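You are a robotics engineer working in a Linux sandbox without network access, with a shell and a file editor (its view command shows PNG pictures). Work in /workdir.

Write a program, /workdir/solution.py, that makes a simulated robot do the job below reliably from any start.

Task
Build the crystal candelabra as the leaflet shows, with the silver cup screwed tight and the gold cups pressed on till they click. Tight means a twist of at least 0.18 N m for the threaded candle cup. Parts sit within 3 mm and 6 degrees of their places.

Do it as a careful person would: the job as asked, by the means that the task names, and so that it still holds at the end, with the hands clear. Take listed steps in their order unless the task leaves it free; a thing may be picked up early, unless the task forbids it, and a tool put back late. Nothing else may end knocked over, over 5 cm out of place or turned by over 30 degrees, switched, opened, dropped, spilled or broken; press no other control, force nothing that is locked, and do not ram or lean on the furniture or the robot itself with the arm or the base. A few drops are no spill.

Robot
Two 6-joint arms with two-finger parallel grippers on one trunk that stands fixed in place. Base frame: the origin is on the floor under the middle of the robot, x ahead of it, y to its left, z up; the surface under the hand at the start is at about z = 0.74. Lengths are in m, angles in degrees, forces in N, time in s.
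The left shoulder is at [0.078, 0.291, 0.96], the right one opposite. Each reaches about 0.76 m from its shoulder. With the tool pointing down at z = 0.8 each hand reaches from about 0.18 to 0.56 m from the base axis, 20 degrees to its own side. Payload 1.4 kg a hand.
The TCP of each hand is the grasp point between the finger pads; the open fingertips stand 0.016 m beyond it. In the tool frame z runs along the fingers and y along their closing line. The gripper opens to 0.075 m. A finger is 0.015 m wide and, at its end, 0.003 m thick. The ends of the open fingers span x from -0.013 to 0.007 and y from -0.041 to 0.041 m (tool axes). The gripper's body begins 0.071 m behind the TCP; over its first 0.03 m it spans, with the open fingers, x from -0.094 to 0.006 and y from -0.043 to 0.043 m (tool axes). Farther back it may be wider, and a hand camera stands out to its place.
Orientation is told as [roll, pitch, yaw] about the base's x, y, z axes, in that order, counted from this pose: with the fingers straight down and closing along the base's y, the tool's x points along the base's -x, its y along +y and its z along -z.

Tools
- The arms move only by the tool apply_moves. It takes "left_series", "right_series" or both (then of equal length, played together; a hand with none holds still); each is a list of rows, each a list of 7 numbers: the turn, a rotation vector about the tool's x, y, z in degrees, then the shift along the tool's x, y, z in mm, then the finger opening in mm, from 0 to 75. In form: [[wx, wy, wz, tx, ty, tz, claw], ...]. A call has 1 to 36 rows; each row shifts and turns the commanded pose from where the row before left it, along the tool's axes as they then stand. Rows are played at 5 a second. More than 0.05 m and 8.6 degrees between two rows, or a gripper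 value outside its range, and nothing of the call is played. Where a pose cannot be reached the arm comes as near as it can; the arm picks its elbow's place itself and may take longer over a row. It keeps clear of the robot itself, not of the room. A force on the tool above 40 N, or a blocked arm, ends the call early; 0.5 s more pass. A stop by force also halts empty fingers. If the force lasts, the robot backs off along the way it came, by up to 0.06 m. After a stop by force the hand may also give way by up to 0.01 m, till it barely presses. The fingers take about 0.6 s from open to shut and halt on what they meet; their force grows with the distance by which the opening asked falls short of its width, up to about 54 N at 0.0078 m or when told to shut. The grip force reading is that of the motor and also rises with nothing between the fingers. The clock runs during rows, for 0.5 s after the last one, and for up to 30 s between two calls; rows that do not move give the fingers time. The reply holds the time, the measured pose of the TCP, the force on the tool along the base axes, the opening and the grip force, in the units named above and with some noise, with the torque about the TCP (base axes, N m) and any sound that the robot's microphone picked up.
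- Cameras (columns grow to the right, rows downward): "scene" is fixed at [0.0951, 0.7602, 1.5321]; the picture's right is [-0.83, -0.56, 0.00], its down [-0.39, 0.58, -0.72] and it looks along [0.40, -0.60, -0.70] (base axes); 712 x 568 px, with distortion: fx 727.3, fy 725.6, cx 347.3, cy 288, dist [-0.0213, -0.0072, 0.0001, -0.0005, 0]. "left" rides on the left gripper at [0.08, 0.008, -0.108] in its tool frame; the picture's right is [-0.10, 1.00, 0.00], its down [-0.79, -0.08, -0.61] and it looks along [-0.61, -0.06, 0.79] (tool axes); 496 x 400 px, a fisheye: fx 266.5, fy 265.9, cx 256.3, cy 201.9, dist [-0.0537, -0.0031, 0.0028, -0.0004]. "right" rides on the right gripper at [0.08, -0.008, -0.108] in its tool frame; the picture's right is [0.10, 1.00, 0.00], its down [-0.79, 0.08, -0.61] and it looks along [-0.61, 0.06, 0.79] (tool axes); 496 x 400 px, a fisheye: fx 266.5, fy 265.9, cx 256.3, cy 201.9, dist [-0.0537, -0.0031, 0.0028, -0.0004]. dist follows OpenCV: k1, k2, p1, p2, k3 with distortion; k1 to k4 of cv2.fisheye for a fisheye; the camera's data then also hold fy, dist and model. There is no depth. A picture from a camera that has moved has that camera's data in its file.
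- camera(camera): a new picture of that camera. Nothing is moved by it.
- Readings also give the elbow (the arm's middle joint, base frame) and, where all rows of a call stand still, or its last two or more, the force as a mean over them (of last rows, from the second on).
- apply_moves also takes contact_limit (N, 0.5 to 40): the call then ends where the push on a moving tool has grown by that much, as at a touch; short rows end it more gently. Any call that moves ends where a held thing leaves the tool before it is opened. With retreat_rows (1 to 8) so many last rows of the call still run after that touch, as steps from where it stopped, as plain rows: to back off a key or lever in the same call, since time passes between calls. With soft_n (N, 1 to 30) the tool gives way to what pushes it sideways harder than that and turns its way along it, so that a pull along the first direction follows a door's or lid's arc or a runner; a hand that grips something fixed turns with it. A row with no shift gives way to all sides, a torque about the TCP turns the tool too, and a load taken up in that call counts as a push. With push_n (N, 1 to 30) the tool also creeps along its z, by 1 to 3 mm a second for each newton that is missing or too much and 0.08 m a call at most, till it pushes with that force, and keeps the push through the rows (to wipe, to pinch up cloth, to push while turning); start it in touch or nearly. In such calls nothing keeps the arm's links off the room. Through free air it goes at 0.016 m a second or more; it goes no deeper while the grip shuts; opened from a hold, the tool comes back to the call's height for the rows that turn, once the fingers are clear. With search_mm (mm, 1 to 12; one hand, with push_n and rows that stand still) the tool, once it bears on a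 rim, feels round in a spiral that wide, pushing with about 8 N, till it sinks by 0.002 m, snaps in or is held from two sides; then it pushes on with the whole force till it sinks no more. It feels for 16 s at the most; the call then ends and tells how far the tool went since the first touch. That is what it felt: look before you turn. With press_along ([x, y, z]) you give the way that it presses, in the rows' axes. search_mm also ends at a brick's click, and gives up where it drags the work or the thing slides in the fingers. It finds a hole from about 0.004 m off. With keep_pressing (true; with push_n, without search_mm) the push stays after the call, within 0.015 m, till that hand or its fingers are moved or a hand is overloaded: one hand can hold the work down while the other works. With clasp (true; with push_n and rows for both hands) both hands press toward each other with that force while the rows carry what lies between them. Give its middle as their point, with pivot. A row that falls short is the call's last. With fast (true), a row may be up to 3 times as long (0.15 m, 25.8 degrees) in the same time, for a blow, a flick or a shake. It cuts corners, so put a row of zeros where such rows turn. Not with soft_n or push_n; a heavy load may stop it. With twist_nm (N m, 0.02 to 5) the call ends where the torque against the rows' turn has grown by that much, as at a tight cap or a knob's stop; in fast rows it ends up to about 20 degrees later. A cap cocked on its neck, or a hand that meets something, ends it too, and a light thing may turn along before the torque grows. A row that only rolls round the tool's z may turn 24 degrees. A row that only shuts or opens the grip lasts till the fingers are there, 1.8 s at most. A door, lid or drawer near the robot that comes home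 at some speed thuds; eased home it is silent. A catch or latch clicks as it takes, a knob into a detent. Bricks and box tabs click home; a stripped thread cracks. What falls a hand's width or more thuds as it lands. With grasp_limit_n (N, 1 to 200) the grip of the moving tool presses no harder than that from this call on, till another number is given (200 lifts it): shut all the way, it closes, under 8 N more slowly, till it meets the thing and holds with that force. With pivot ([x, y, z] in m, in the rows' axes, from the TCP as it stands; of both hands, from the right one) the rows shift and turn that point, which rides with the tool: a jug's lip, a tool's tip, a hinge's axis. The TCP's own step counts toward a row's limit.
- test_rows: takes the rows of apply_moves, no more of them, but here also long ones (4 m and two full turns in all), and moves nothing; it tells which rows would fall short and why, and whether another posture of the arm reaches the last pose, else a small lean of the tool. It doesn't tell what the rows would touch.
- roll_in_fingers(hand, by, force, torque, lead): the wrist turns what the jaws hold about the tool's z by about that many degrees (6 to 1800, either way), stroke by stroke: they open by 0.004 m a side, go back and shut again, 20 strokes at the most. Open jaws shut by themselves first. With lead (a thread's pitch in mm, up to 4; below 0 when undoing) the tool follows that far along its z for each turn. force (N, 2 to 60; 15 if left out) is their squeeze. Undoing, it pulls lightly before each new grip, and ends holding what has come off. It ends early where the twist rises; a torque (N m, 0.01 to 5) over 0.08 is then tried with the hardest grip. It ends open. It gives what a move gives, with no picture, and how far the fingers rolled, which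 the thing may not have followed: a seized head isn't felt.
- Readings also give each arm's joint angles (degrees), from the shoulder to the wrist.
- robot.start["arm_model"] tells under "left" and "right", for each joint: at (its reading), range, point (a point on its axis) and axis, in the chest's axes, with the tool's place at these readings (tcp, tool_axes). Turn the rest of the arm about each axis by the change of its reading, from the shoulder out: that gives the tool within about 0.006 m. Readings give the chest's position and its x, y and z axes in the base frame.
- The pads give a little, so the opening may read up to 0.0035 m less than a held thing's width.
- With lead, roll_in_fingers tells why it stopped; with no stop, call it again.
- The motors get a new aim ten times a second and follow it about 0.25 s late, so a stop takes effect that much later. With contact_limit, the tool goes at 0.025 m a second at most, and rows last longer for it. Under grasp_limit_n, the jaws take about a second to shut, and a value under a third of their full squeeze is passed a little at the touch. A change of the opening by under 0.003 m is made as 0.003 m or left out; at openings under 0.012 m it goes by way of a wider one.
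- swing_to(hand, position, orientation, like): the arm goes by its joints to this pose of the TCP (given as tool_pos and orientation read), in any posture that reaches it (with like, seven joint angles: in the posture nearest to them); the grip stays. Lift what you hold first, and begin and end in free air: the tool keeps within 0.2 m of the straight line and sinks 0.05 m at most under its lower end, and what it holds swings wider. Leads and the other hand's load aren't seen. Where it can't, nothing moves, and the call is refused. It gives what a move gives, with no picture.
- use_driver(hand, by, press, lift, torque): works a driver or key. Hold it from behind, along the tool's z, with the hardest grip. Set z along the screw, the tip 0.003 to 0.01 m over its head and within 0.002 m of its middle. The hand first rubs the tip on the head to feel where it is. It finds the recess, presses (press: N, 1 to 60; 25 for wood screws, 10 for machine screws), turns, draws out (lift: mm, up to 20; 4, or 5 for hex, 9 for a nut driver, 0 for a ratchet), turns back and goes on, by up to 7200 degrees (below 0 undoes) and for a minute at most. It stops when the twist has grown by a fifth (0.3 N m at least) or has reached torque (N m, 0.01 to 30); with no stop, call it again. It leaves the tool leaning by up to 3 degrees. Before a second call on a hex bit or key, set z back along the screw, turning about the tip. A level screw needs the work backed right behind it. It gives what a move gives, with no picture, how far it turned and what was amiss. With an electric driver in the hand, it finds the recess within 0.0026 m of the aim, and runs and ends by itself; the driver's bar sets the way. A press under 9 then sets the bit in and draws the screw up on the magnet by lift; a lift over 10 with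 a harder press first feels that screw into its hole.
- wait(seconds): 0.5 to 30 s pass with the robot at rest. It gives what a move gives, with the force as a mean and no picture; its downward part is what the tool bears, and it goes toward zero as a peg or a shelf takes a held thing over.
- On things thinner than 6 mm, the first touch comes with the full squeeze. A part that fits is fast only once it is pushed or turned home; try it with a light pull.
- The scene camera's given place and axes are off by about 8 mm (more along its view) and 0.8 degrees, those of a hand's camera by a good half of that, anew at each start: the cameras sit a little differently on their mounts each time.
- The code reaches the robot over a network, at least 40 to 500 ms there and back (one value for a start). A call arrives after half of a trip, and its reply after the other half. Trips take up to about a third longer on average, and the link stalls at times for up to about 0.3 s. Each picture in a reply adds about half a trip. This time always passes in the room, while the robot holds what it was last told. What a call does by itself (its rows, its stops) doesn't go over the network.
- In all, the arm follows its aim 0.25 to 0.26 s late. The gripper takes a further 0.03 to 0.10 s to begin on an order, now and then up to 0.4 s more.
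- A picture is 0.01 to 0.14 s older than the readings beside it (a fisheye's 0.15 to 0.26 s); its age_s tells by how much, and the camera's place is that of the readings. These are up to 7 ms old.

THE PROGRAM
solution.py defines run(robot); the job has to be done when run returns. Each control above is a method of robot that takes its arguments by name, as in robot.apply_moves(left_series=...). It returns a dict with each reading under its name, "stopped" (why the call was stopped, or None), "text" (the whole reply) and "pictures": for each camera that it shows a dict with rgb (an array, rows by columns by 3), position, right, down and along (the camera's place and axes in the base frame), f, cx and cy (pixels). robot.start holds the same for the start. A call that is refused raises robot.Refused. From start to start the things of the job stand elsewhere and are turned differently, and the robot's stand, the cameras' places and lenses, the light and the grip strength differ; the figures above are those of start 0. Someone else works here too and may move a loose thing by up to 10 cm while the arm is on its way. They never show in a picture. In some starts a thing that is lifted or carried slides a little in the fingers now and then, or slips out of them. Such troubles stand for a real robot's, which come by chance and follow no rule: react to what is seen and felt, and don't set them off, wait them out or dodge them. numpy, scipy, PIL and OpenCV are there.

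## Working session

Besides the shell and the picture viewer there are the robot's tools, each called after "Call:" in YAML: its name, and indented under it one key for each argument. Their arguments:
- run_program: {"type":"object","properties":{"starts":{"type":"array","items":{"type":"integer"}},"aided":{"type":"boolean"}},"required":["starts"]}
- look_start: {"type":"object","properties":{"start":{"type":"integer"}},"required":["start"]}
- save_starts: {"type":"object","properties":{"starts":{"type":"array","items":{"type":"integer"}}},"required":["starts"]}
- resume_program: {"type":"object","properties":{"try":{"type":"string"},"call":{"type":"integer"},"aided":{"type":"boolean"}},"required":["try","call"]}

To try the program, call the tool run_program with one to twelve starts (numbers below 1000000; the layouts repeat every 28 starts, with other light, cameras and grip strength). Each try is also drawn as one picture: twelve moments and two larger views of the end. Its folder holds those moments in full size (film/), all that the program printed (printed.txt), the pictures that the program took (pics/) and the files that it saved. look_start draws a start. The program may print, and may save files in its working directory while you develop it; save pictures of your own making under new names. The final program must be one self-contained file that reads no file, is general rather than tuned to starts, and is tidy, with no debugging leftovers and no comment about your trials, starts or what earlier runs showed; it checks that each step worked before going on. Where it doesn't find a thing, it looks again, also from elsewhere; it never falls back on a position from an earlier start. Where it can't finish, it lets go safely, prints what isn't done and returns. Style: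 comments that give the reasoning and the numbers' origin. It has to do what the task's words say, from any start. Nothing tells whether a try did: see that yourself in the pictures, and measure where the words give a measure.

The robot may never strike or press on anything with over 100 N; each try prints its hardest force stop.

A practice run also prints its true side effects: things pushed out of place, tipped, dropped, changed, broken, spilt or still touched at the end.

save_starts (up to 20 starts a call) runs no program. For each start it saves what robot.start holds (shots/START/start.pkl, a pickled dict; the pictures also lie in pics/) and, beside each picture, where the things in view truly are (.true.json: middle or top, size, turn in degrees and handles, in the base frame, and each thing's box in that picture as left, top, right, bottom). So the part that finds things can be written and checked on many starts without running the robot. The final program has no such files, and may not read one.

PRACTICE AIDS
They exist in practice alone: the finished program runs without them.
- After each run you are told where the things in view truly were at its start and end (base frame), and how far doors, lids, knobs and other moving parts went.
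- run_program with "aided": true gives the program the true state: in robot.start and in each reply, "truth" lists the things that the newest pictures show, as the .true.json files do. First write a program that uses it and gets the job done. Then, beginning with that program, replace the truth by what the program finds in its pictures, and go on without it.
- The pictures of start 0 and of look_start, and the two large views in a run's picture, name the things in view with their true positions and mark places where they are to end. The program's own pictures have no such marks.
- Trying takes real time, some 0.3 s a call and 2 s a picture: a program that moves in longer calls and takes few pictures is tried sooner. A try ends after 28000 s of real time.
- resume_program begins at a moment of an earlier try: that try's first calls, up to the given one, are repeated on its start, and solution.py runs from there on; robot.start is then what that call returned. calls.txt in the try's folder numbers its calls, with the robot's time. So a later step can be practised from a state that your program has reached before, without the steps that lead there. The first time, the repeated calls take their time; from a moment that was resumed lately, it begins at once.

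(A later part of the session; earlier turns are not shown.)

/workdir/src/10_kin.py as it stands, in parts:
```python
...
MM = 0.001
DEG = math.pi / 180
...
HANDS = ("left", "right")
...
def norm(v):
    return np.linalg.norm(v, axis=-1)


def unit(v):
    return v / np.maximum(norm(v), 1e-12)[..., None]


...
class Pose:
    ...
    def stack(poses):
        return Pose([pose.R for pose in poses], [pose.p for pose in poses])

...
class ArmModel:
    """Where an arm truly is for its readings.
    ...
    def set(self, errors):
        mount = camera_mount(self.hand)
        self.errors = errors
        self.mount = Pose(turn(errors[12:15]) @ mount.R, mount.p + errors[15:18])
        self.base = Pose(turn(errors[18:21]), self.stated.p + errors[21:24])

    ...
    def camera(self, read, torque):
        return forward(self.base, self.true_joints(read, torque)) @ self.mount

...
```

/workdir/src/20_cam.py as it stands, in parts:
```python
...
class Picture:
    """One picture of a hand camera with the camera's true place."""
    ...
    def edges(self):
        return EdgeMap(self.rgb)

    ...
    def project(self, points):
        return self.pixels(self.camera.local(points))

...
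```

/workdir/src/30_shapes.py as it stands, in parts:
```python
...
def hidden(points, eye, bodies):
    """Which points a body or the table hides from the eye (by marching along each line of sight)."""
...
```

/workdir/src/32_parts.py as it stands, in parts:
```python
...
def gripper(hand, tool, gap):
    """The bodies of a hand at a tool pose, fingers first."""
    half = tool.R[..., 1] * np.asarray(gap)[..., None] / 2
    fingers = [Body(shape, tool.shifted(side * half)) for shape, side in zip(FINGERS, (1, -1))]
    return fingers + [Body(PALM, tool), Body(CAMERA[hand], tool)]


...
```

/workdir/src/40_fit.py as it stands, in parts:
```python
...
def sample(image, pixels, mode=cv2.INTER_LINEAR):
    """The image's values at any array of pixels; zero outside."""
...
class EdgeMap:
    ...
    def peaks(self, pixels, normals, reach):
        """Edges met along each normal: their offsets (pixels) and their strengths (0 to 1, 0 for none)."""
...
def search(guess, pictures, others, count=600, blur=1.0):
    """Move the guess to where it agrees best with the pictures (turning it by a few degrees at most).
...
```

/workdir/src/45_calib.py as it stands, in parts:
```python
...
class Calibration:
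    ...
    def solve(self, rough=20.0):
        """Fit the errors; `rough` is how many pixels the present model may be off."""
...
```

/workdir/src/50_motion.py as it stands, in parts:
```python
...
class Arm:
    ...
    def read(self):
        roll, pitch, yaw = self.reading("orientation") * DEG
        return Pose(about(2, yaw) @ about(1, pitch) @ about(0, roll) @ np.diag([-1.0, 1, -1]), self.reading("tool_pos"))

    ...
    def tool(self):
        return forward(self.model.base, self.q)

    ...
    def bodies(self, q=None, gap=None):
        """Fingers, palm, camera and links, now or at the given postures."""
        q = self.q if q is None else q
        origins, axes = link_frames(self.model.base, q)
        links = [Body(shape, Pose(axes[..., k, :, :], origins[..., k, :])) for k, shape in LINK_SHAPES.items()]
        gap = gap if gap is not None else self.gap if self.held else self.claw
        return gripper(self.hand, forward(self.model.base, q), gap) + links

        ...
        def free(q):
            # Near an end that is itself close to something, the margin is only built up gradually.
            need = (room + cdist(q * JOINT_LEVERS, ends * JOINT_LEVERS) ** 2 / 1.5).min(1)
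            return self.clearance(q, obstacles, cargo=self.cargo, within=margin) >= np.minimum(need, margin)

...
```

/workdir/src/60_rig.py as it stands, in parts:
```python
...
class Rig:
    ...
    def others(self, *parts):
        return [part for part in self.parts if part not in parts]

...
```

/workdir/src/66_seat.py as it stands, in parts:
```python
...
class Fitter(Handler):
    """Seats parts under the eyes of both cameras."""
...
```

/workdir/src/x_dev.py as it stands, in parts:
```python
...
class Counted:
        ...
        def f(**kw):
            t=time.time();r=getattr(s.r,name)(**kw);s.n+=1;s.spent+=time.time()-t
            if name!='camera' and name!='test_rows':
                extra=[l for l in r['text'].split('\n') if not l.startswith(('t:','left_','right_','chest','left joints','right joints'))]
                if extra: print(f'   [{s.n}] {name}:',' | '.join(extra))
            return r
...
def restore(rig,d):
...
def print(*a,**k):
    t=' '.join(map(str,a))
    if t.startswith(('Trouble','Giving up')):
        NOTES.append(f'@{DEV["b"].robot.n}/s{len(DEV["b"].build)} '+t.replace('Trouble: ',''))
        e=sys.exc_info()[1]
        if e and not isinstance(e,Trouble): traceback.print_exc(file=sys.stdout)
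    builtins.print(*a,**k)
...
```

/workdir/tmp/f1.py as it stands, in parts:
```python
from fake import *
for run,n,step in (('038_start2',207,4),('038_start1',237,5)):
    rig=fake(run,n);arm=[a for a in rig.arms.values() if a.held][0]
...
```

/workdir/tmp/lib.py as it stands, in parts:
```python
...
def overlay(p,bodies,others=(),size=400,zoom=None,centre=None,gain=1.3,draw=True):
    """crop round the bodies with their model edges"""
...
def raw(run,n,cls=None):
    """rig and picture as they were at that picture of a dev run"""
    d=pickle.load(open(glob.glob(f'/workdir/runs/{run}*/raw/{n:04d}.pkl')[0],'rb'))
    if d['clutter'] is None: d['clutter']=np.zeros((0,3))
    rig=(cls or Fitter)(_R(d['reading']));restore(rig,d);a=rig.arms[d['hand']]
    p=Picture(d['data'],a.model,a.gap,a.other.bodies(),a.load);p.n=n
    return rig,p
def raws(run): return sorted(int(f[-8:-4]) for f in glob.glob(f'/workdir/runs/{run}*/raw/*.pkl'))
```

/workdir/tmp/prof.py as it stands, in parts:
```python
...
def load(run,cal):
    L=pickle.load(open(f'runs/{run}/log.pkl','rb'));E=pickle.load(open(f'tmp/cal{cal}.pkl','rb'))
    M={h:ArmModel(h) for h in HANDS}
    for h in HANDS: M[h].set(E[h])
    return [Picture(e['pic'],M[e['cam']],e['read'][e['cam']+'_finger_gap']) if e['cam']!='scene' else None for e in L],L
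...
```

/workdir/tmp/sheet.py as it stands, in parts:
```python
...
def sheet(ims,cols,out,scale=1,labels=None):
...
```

```bash
cd /workdir/tmp; export OMP_NUM_THREADS=1 OPENBLAS_NUM_THREADS=1; cat sheet.py; cat > g2.py <<'P'
from lib import *
ims=[]
for run,ns in (('038_start1',(129,155,184,263,449,607)),('039_start7',(128,156,210,271)),('039_start10',(179,323))):
    for b in ns:
        rig,p=raw(run,b);arm=rig.arms[p.hand].other
        fingers=p.others[:2];p.others=p.others[2:]
        im=overlay(p,fingers+[arm.held],[],size=400,zoom=.045*p.focal[0]/norm(arm.tool.p-p.camera.p),centre=arm.tool.p-arm.tool.axis*.01,gain=1.6)
        cv2.putText(im,f'{run[-3:]} {b}',(3,14),0,.5,(255,0,0),1,cv2.LINE_AA);ims.append(im)
sheet(ims,4,'a.png')
P
rm -f a.png; python3 g2.py
```

```text
import sys,pickle,cv2,numpy as np
def sheet(ims,cols,out,scale=1,labels=None):
    ims=[cv2.resize(i,None,fx=scale,fy=scale,interpolation=cv2.INTER_CUBIC) if scale!=1 else i.copy() for i in ims]
    h=max(i.shape[0] for i in ims);w=max(i.shape[1] for i in ims)
    rows=(len(ims)+cols-1)//cols;G=np.zeros((rows*h,cols*w,3),np.uint8)
    for k,i in enumerate(ims):
        i=np.ascontiguousarray(i)
        if labels: cv2.putText(i,str(labels[k]),(4,16),0,.5,(0,255,0),1,cv2.LINE_AA)
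        G[k//cols*h:k//cols*h+i.shape[0],k%cols*w:k%cols*w+i.shape[1]]=i
    cv2.imwrite(out,G[:,:,::-1])
if __name__=='__main__':
    L=pickle.load(open(sys.argv[1]+'/log.pkl','rb'));idx=eval(sys.argv[2])
    sheet([L[i]['pic']['rgb'] for i in idx],int(sys.argv[3]),'tmp/a.png',float(sys.argv[4]) if len(sys.argv)>4 else 1,[f"{i} {L[i]['tag']}" for i in idx])
```

View /workdir/tmp/a.png

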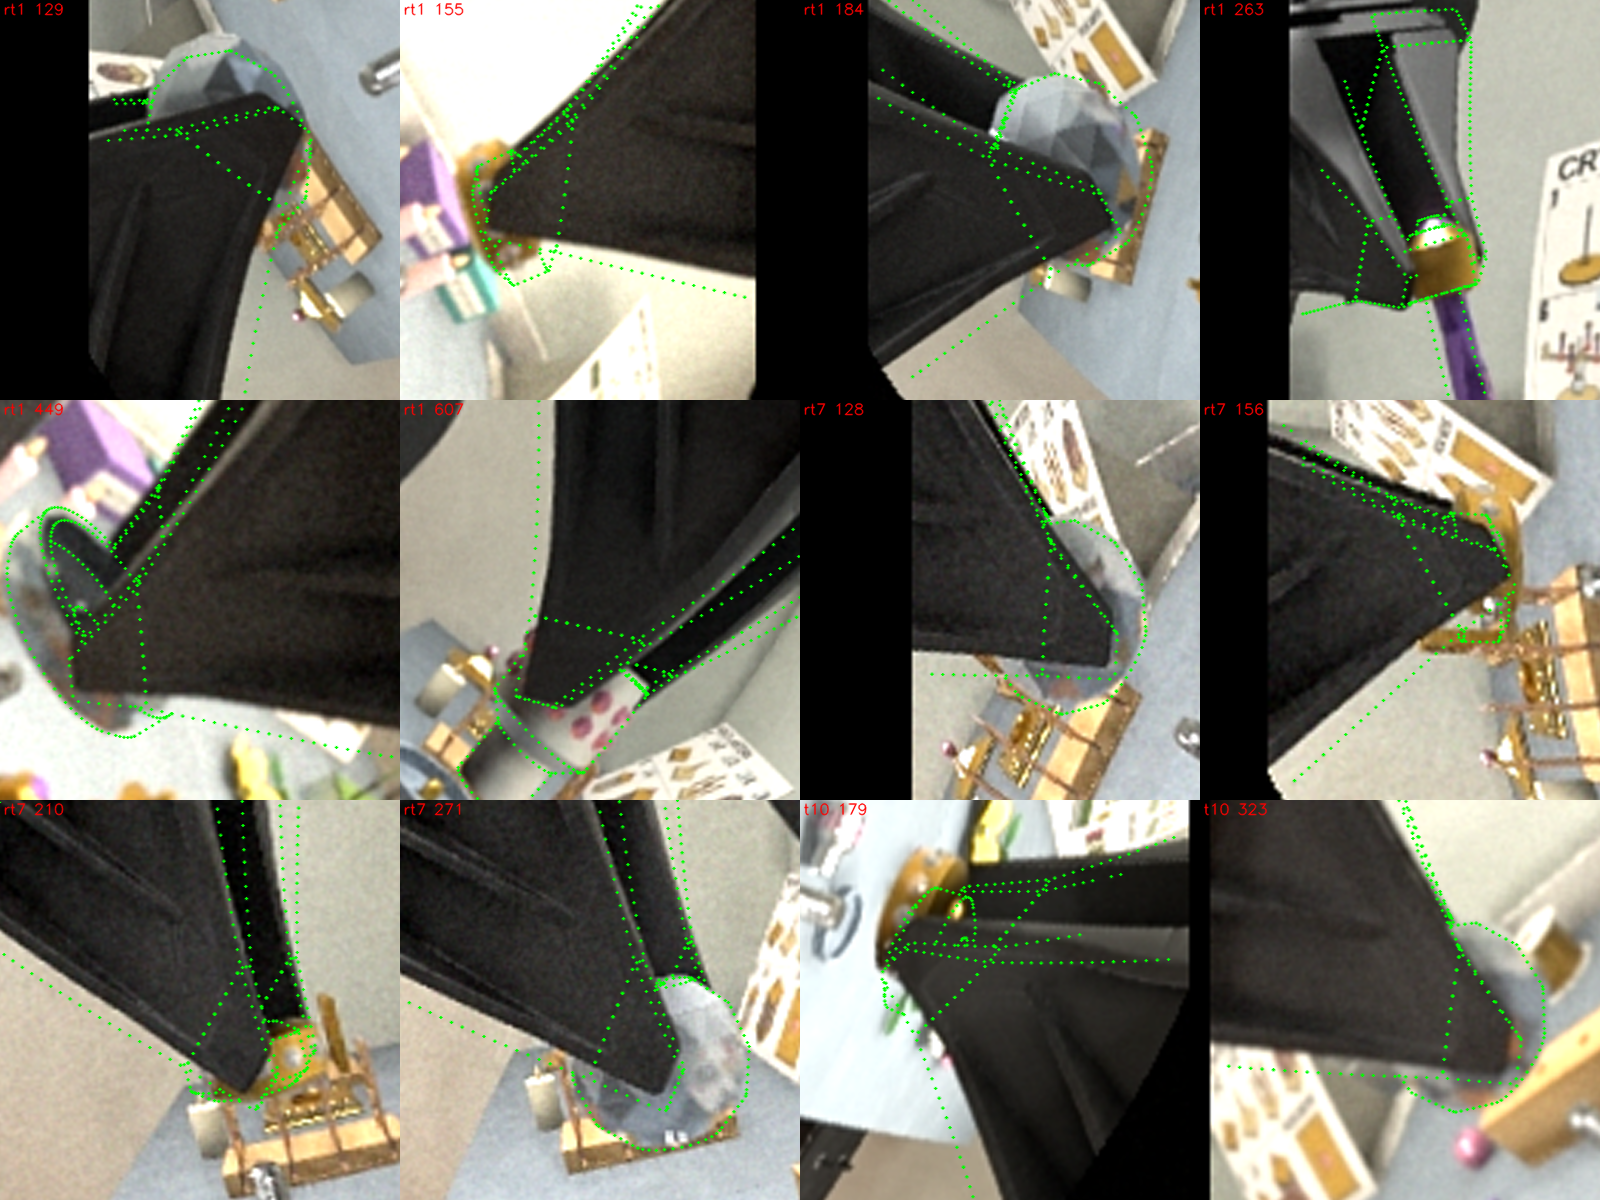

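```bash
cd /workdir/tmp; export OMP_NUM_THREADS=1 OPENBLAS_NUM_THREADS=1; cat > g3.py <<'P'
from lib import *
ims=[];D={}
for run in ['038_start%d'%k for k in (1,2,3,4)]+['039_start%d'%k for k in range(5,11)]:
    ck=pickle.load(open(f'/workdir/runs/{run}/ck_00.pkl','rb'))
    N=raws(run+'/')[:38] if 0 else sorted(int(f[-8:-4]) for f in glob.glob(f'/workdir/runs/{run}/raw/*.pkl'))[:38]
    S=[pickle.load(open(f'/workdir/runs/{run}/raw/{n:04d}.pkl','rb')) for n in N]
    for h in HANDS:
        m=ArmModel(h);m.set(ck['arms'][h]['err'])
        ds=[d for d in S if d['hand']==h]
        rgb=np.percentile([d['data']['rgb'] for d in ds],70,axis=0).astype('u1')
        data=dict(ds[0]['data'],rgb=rgb);gap=np.mean([d['reading'][h+'_finger_gap'] for d in ds])
        D[run,h]=(data,m.errors,gap,[d['data']['rgb'] for d in ds])
        print(run,h,'off',m.errors[:6]/DEG,'mount',m.errors[12:15]/DEG,m.errors[15:18]/MM,round(gap/MM,1))
        if run[-2:] in('t7','10','t1'):
            p=Picture(data,m,gap);p.free[:]=1
            im=overlay(p,gripper(h,p.tool,gap)[:2],[],size=530,zoom=110,centre=p.tool.p,gain=1.5);ims.append(im)
pickle.dump(D,open('fing.pkl','wb'))
sheet(ims,3,'a.png')
P
rm -f a.png; python3 g3.py
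```

```text
038_start1 left off [-0.54  0.79 -0.38  0.67  2.25 -1.43] mount [-0.1  -0.25 -0.02] [-12.71  -0.07   8.13] 75.0
038_start1 right off [ 0.23  0.75 -0.35  2.23 -0.98  3.55] mount [0.15 0.1  0.05] [ 4.06 -0.42 -4.43] 75.0
038_start2 left off [-0.28  0.14 -0.56 -1.32  0.38  0.19] mount [ 0.41  0.26 -0.1 ] [-2.41  3.29 -0.72] 74.9
038_start2 right off [-0.25 -0.36 -0.31  1.56  0.84 -4.1 ] mount [-0.28 -0.37 -0.11] [ 0.76  2.1  -4.34] 74.9
038_start3 left off [-0.06  0.22 -0.83  0.06 -2.04 -0.22] mount [ 0.32 -0.1   0.13] [-2.26 -4.49  2.39] 74.9
038_start3 right off [-0.06  0.36 -0.13  1.27 -2.16  1.13] mount [ 0.13 -0.14  0.12] [ 7.54 -3.44 -4.24] 74.9
038_start4 left off [-0.26  0.72 -0.71  3.05  1.27 -0.96] mount [-0.05 -0.28 -0.04] [-2.59  1.1  -0.68] 74.9
038_start4 right off [ 0.38  0.04  0.02  1.9  -1.13  1.09] mount [ 0.18 -0.74  0.06] [ 2.9  -1.62  0.62] 74.9
039_start5 left off [-0.05  0.41 -0.29  1.42  0.54  2.9 ] mount [ 0.28 -0.23  0.03] [-0.72 -0.14 -3.46] 75.0
039_start5 right off [ 0.1   0.05 -0.63  1.65 -0.4  -3.03] mount [ 0.19 -0.41 -0.01] [ 3.14 -0.6  -1.19] 75.0
039_start6 left off [ 0.53  0.45 -0.57  4.16 -0.21  1.41] mount [-0.56 -0.02  0.08] [-1.86 -2.13 -1.83] 75.0
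039_start6 right off [ 0.42 -0.12 -0.24 -1.4   0.28 -3.66] mount [ 0.12 -0.49 -0.01] [ 4.51 -0.86 -7.03] 75.0
039_start7 left off [ 0.29  0.26 -0.58  2.17 -1.29  0.64] mount [-0.16 -0.14 -0.  ] [-1.02  0.29 -4.08] 75.0
039_start7 right off [-0.05  0.4   0.23 -0.11  0.83 -1.69] mount [-0.23 -0.23  0.03] [-3.15 -1.44  3.14] 75.0
039_start8 left off [ 0.05  0.27 -0.86  3.2   0.47  2.58] mount [ 0.21  0.15 -0.01] [-6.26  0.96  7.67] 74.9
039_start8 right off [-0.09  0.43 -0.01  2.2   2.65 -1.82] mount [-0.55  0.    0.11] [-2.85 -4.31  7.83] 74.9
039_start9 left off [-0.35  0.17 -0.13 -1.27  0.43  1.7 ] mount [-0.15 -0.16 -0.14] [4.47 4.81 1.34] 74.9
039_start9 right off [-0.14  0.38 -0.3   2.29 -0.15 -0.31] mount [ 0.1  -0.06 -0.02] [-9.59  0.74  0.48] 74.9
039_start10 left off [ 0.1  -0.1  -0.75  4.6   0.72 -1.9 ] mount [-0.04 -0.14 -0.12] [3.92 3.36 1.08] 75.0
039_start10 right off [ 0.39 -0.28 -0.12  1.5  -1.69 -1.38] mount [-0.12 -0.28 -0.16] [ 6.95  4.27 -4.86] 75.0
```

View /workdir/tmp/a.png

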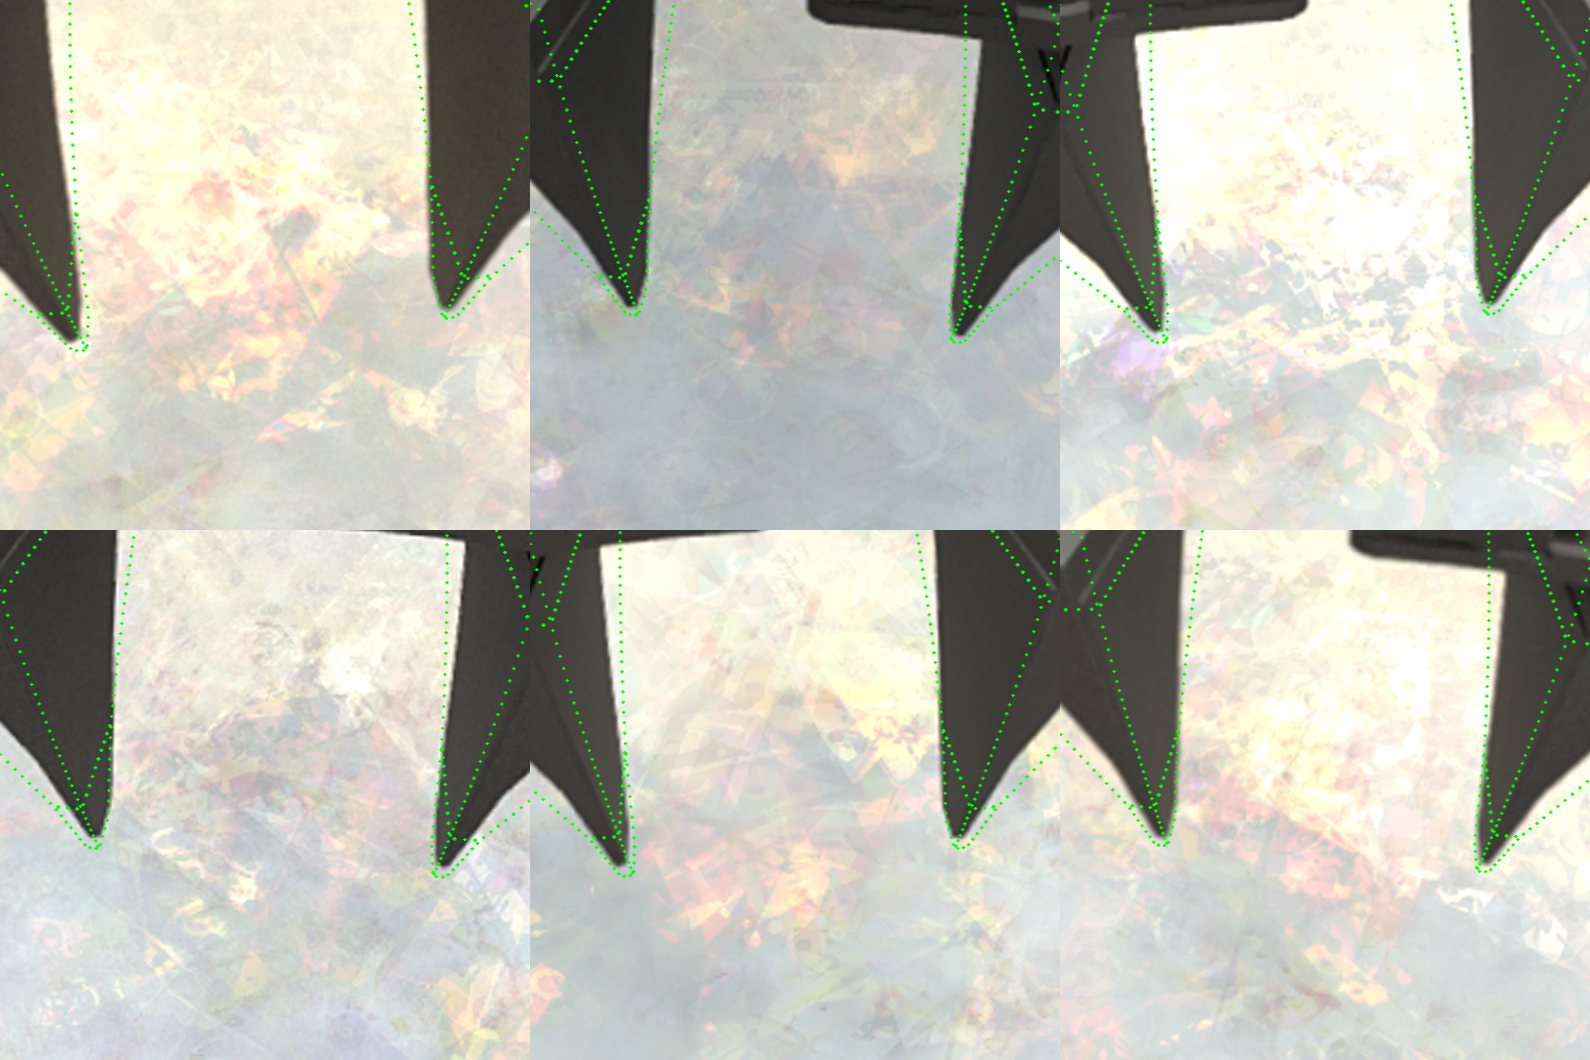

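```bash
cd /workdir; cat src/30_shapes.py
```

```text
# ======================================================================================
# Shapes. One description serves to keep clear of a thing (signed distance, surface dots)
# and to find it in a picture (the edges that it shows from a given eye).
# ======================================================================================

def spaced(length, step):
    """Evenly spread shares of a length, about a step apart."""
    count = max(1, int(math.ceil(length / step)))
    return (np.arange(count) + 0.5) / count


class Lathe:
    """A turned solid: its section as (radius, height) corners in mm, anticlockwise."""

    CELL, BORDER = 0.2 * MM, 12 * MM

    def __init__(self, section, at=(0, 0, 0)):
        self.at, self.corners = np.array(at) * MM, np.array(section, float) * MM
        self.sides = np.roll(self.corners, -1, 0) - self.corners
        self.normals = unit(self.sides[:, ::-1] * [1, -1])
        self.outer = 2 * self.corners[:, 0] + self.sides[:, 0] > 0  # the axis itself is no surface
        self.low = np.array([0, self.corners[:, 1].min() - self.BORDER])
        self.high = self.corners.max(0) + self.BORDER
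        self.table = None
        self.creases = self.rings()

    def around(self, rz, angle):
        return flat(angle) * rz[..., :1] + UP * rz[..., 1:]

    def rings(self):
        """Points on the corner circles: place, tangent, the two faces' normals, length."""
        counts = np.where(self.corners[:, 0] > 0, np.clip(self.corners[:, 0] * 3200, 20, 90), 0).astype(int)
        k = np.repeat(np.arange(len(counts)), counts)
        angle = np.concatenate([spaced(n, 1) for n in counts if n]) * 2 * math.pi
        return (self.at + self.around(self.corners[k], angle), flat(angle + math.pi / 2),
                self.around(self.normals[k - 1], angle), self.around(self.normals[k], angle),
                2 * math.pi * self.corners[k, 0] / counts[k])

    def flanks(self, eye):
        """Points on the straight lines along which the cones turn away from the eye."""
        eye = eye - self.at
        with np.errstate(divide="ignore", invalid="ignore"):
            cos = (((self.corners - [0, eye[2]]) * self.normals).sum(1) / (self.normals[:, 0] * norm(eye[:2])))
        sides = np.nonzero(self.outer & (np.abs(cos) < 1))[0]
        shares = [spaced(norm(self.sides[k]), 2 * MM) for k in sides] * 2
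        counts = np.array([len(s) for s in shares], int)
        k = np.repeat(np.r_[sides, sides], counts)
        angle = math.atan2(eye[1], eye[0]) + np.arccos(cos[k]) * np.repeat([1] * len(sides) + [-1] * len(sides), counts)
        rz = self.corners[k] + self.sides[k] * np.concatenate(shares + [[]])[:, None]
        return (self.at + self.around(rz, angle), self.around(unit(self.sides[k]), angle),
                self.around(self.normals[k], angle), norm(self.sides[k]) / np.repeat(counts, counts))

    def distance(self, points):
        if self.table is None:
            rz = np.stack(np.meshgrid(*[np.arange(a, b + self.CELL, self.CELL) for a, b in zip(self.low, self.high)],
                                      indexing="ij"), -1)
            gap, inside = np.full(rz.shape[:2], 1.0), np.zeros(rz.shape[:2], bool)
            for corner, side in zip(self.corners[self.outer], self.sides[self.outer]):
                off = rz - corner
                gap = np.minimum(gap, norm(off - np.clip(off @ side / (side @ side), 0, 1)[..., None] * side))
                if side[1]:
                    share = (off[..., 1] + 1e-8) / side[1]
                    inside ^= (share >= 0) & (share < 1) & (off[..., 0] < share * side[0])
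            self.table = np.where(inside, -gap, gap)
        points = points - self.at
        r, z = np.hypot(points[..., 0], points[..., 1]), points[..., 2]
        near_r, near_z = np.minimum(r, self.high[0]), np.clip(z, self.low[1], self.high[1])
        gap = self.table[(near_r / self.CELL + 0.5).astype(int), ((near_z - self.low[1]) / self.CELL + 0.5).astype(int)]
        return gap + 0.7 * np.hypot(r - near_r, z - near_z)

    def dots(self, step):
        rz = np.concatenate([corner + side * (spaced(norm(side), step)[:, None] - 0.5 / math.ceil(norm(side) / step))
                             for corner, side in zip(self.corners[self.outer], self.sides[self.outer])]
                            + [self.corners[~self.outer]])
        return self.at + np.concatenate([self.around(p, 2 * math.pi * spaced(p[0] * 8, step)) for p in rz])


class Convex:
    """The hull of some corners (mm)."""

    def __init__(self, corners):
        self.corners = np.array(corners, float) * MM
        hull = ConvexHull(self.corners)
        self.faces, self.planes = hull.simplices, np.unique(hull.equations.round(6), axis=0)
        rows = []
        for i, neighbours in enumerate(hull.neighbors):
            for corner, k in enumerate(neighbours):
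                one, two = hull.equations[[i, k], :3]
                if i < k and one @ two < 0.9999:
                    a, b = self.corners[np.delete(self.faces[i], corner)]
                    shares = spaced(norm(b - a), 2.5 * MM)
                    rows += [(a + (b - a) * s, unit(b - a), one, two, norm(b - a) / len(shares)) for s in shares]
        self.creases = [np.array(column) for column in zip(*rows)]

    @staticmethod
    def box(x, y, z):
        return Convex([(a, b, c) for a in x for b in y for c in z])

    def flanks(self, eye):
        return np.zeros((0, 3)), np.zeros((0, 3)), np.zeros((0, 3)), np.zeros(0)

    def distance(self, points):
        return (points @ self.planes[:, :3].T + self.planes[:, 3]).max(-1)

    def dots(self, step):
        dots = [self.corners]
        for a, b, c in self.corners[self.faces]:
            u, v = np.meshgrid(*[np.linspace(0, 1, int(norm(side) / step * 2) + 2) for side in (b - a, c - a)])
            dots.append(a + u[u + v <= 1, None] * (b - a) + v[u + v <= 1, None] * (c - a))
        return np.concatenate(dots)


def thin_out(points, step):
    return points[np.sort(np.unique(np.round(points / step).astype(int), axis=0, return_index=True)[1])]


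class Shape:
    """A union of solids."""

    def __init__(self, name, solids, step=3.0):
        self.name, self.solids = name, solids
        dots = np.concatenate([solid.dots(step * MM) for solid in solids])
        self.hull = dots[ConvexHull(dots).vertices]
        self.corners = thin_out(self.hull, 10 * MM)
        self.dots = thin_out(np.r_[self.hull, dots], 0.8 * step * MM)
        self.middle = (dots.min(0) + dots.max(0)) / 2
        self.radius = norm(dots - self.middle).max()
        self.creases = [np.concatenate(column) for column in zip(*[solid.creases for solid in solids])]

    def distance(self, points):
        return np.minimum.reduce([solid.distance(points) for solid in self.solids])

    def edges(self, eye):
        """Outlines and sharp creases that face the eye: points, tangents, outward normals, weights."""
        points, tangents, one, two, length = self.creases
        front = ((eye - points) * one).sum(1) > 0, ((eye - points) * two).sum(1) > 0
        outline = front[0] != front[1]
        keep = outline | (front[0] & front[1] & ((one * two).sum(1) < 0.75))
        found = [(points[keep], tangents[keep], unit(one + two)[keep], (length * np.where(outline, 1, 0.6))[keep])]
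        return [np.concatenate(column) for column in zip(*found, *[solid.flanks(eye) for solid in self.solids])]


class Body:
    """A shape at a pose."""

    def __init__(self, shape, pose):
        self.shape, self.pose = shape, pose

    @property
    def middle(self):
        return self.pose @ self.shape.middle

    def dots(self):
        return self.pose @ self.shape.dots

    def distance(self, points):
        return self.shape.distance(self.pose.local(points))


def hidden(points, eye, bodies):
    """Which points a body or the table hides from the eye (by marching along each line of sight)."""
    way, far = unit(eye - points), norm(eye - points)
    blocked = points[:, 2] < TABLE - 2 * MM
    for body in bodies:
        along = ((body.middle - points) * way).sum(1)
        half = np.sqrt(np.maximum(body.shape.radius**2 - norm(body.middle - points) ** 2 + along**2, 0))
        gone, end = np.maximum(along - half, 0), np.minimum(along + half, far - 15 * MM)
        live = np.nonzero(~blocked & (gone < end))[0]
        start, heading = body.pose.local(points), way @ body.pose.R
        while len(live):
            gap = body.shape.distance(start[live] + heading[live] * gone[live, None])
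            blocked[live[gap < 0]] = True
            gone[live] += np.maximum(gap, 1 * MM + 0.02 * gone[live])
            live = live[(gap >= 0) & (gone[live] < end[live])]
    return blocked
```

```bash
cd /workdir/tmp; export OMP_NUM_THREADS=1 OPENBLAS_NUM_THREADS=1; cat > g4.py <<'P'
from lib import *
import re,sys
views=[]
for run in ['038_start%d'%k for k in (1,2,3,4)]+['039_start%d'%k for k in range(5,11)]:
    L=open(f'/workdir/runs/{run}/printed.txt').read();lb=0
    for m in re.finditer(r'line_up (left|right)',L):
        m2=re.search(r'fit@\[(\d+), (\d+)\]',L[m.end():]);a,b=int(m2[1]),int(m2[2])
        if b-lb<14: lb=b;continue
        lb=b;views.append((run,a,b))
pickle.dump(views,open('views.pkl','wb'));print(len(views))
P
python3 g4.py; cat > g5.py <<'P'
from lib import *
views=pickle.load(open('views.pkl','rb'))
V=[]
for run,a,b in views[::2]:
    rig,p=raw(run+'',b) if 0 else (None,None)
    d=pickle.load(open(f'/workdir/runs/{run}/raw/{b:04d}.pkl','rb'));d['clutter']=np.zeros((0,3))
    rig=Fitter(lib_R(d['reading'])) if 0 else Fitter(type('R',(),dict(start=d['reading'],n=0))());restore(rig,d);w=rig.arms[d['hand']];arm=w.other
    if not arm.held: continue
    p=Picture(d['data'],w.model,w.gap,arm.bodies()[2:],w.load)
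    V.append(dict(p=p,tool=arm.tool,gap=arm.gap,others=[arm.held],free=True,shift=np.zeros(3),tag=f'{run[4:]} {b}'))
for (run,h),(data,err,gap,_) in pickle.load(open('fing.pkl','rb')).items():
    m=ArmModel(h);m.set(err);p=Picture(data,m,gap);p.free[:]=1
    V.append(dict(p=p,tool=p.tool,gap=gap,others=[],free=False,shift=np.zeros(3),tag=run[4:]+h))
print(len(V))
# tip row: z, back, front, ridge x, thick ; upper row at z=-28
th=np.array([14.5,14.5,-1.5,6,3,2.5, -40,8,3,15, -25,10.])
def corners(t):
    return np.array([(t[2],0,t[0]),(t[3],0,t[1]),(t[4],t[5],(t[0]+t[1])/2),(t[6],0,-25),(t[7],0,-25),(t[8],t[9],-25),(t[10],t[11],-25)])
def world(v,t,s): return v['tool']@((corners(t)*[1,s,1])*MM+[0,s*v['gap']/2,0])+v['shift']
def samples(v,t):
    p=v['p'];out=[]
    hulls={s:cv2.convexHull(p.project(world(v,t,s)).astype('f4')) for s in(1,-1)}
    for s in (1,-1):
        px=p.project(world(v,t,s));H=ConvexHull(px).vertices
        for i,k in zip(H,np.roll(H,-1)):
            if i>2 and k>2: continue
            n=max(1,int(norm(px[i]-px[k])/2))
            for u in (np.arange(n)+.5)/n: out.append((s,i,k,u))
    S=np.array(out);P=pts(v,t,S);px=p.project(P)
    keep=(sample(p.free,px,cv2.INTER_NEAREST)>0)&~hidden(P,p.camera.p,v['others'])
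    keep&=np.array([cv2.pointPolygonTest(hulls[-int(s)],tuple(map(float,x)),True)<-2 for s,x in zip(S[:,0],px)])
    return S[keep]
def pts(v,t,S,du=0):
    W={s:world(v,t,s) for s in(1,-1)};i,k,u=S[:,1].astype(int),S[:,2].astype(int),S[:,3:]+du
    return np.where(S[:,:1]>0,W[1][i]*(1-u)+W[1][k]*u,W[-1][i]*(1-u)+W[-1][k]*u)
for it,tol in enumerate([6,6,5,4,3,3,2,2,1.5,1.5,1,1,1,1]):
    n=len(th);H=np.eye(n)/9;g=np.zeros(n);back=[];tot=cnt=0
    for v in V:
        p=v['p'];S=samples(v,th)
        if len(S)<10: continue
        px=p.project(pts(v,th,S));nr=unit(p.project(pts(v,th,S,1e-3))-px)[:,::-1]*[1,-1]
        off,st=p.edges.peaks(px,nr,round(2.5*tol))
        grey=p.rgb.astype('f4').mean(2)
        inside=sample(grey,px[:,None]+nr[:,None]*(off[...,None]-2));outside=sample(grey,px[:,None]+nr[:,None]*(off[...,None]+2))
        pull=st*np.exp(-.5*(off/tol)**2)*(inside<75)*(outside>inside+25)
        miss=(pull*off).sum(1)/(pull.sum(1)+1e-9);w=pull.max(1)/4/tol**2;tot+=pull.max(1).sum();cnt+=len(S);v['score']=pull.max(1).mean()
        J=np.stack([((p.project(pts(v,th+e*.01,S))-px)*nr).sum(1)/.01 for e in np.eye(n)],1)
        K=np.stack([((p.project(pts(v,th,S)+e*1e-5)-px)*nr).sum(1)/.01 for e in np.eye(3)],1)
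        sig=3 if v['free'] else .4
        if it<3 and v['free']: J=J*0
        A=(K.T*w)@K+np.eye(3)/sig**2;B=(K.T*w)@J;c=(K.T*w)@miss-v['shift']/MM/sig**2
        H+=(J.T*w)@J-B.T@np.linalg.solve(A,B);g+=(J.T*w)@miss-B.T@np.linalg.solve(A,c);back.append((v,A,B,c))
    st=np.linalg.solve(H,g);th=th+st
    for v,A,B,c in back: v['shift']=v['shift']+np.linalg.solve(A,c-B@st)*MM
    print(it,round(tot/cnt,3),th)
sh=np.array([v['tool'].R.T@v['shift'] for v in V if v['free']])/MM;print('tool frame mean',sh.mean(0),sh.std(0),'norm pct',np.percentile(norm(sh),[50,90,100]))
ims=[]
for v in V[::7][:16]:
    p=v['p'];c=p.project(v['tool'].p);r=.04*p.focal[0]/norm(v['tool'].p-p.camera.p)*(1 if v['free'] else 1.3);k=200/r;M=np.array([[-k,0,200+k*c[0]],[0,-k,200+k*c[1]]])
    im=cv2.warpAffine(np.clip(p.rgb*1.6,0,255).astype('u1'),M,(400,400),flags=cv2.INTER_CUBIC)
    for x in p.project(pts(v,th,samples(v,th)))@M[:,:2].T+M[:,2]: cv2.circle(im,(int(x[0]*8),int(x[1]*8)),8,(0,255,0),-1,cv2.LINE_AA,3)
    cv2.putText(im,f"{v['tag']} {v.get('score',0):.2f} {norm(v['shift'])/MM:.1f}",(3,14),0,.5,(255,0,0),1,cv2.LINE_AA);ims.append(im)
sheet(ims,4,'a.png')
P
rm -f a.png; time python3 g5.py
```

```text
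180
110
0 0.729 [ 15.03  14.5   -3.55   7.26   3.74   3.41 -35.47   8.     2.5   15.22 -25.    10.  ]
1 0.743 [ 14.69  13.96  -4.82   7.15   4.     3.57 -34.6    8.     2.53  15.14 -25.    10.  ]
2 0.735 [ 14.27  13.81  -5.56   8.05   4.04   3.49 -34.26   8.     2.66  15.   -25.    10.  ]
3 0.704 [ 14.76  14.26  -5.92   7.41   4.13   3.4  -38.3    8.23   4.72  13.   -26.37  11.93]
4 0.718 [ 14.2   13.74  -5.58   7.6    4.23   3.52 -39.23   8.3    6.15  11.31 -27.15  13.27]
5 0.745 [ 14.08  13.6   -5.2    7.78   4.08   3.79 -40.06   7.92   6.64  10.62 -27.56  14.06]
6 0.704 [ 13.66  13.18  -4.76   8.     4.26   3.78 -40.04   7.69   7.32   9.8  -27.55  14.04]
7 0.724 [ 13.58  13.07  -4.5    8.1    4.1    4.   -40.27   5.93   7.49   9.51 -27.6   14.16]
8 0.69 [ 13.48  12.97  -4.28   8.17   4.22   3.94 -40.32   5.62   7.71   9.2  -27.49  13.92]
9 0.698 [ 13.47  12.94  -4.16   8.2    4.24   3.94 -40.43   5.55   7.76   9.09 -27.45  13.82]
10 0.636 [ 13.56  13.1   -4.02   8.24   4.33   3.86 -40.74   5.41   7.91   8.83 -27.33  13.56]
11 0.643 [ 13.58  13.16  -3.96   8.22   4.44   3.79 -41.     5.19   7.92   8.75 -27.31  13.52]
12 0.647 [ 13.63  13.19  -3.89   8.2    4.52   3.74 -41.2    5.06   7.91   8.71 -27.28  13.47]
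13 0.648 [ 13.66  13.23  -3.82   8.21   4.51   3.74 -41.32   4.97   7.94   8.67 -27.28  13.46]
tool frame mean [-1.59  0.12  1.53] [1.01 0.87 1.88] norm pct [2.83 4.83 6.98]
real	0m14.251s
user	0m13.536s
sys	0m0.711s
```

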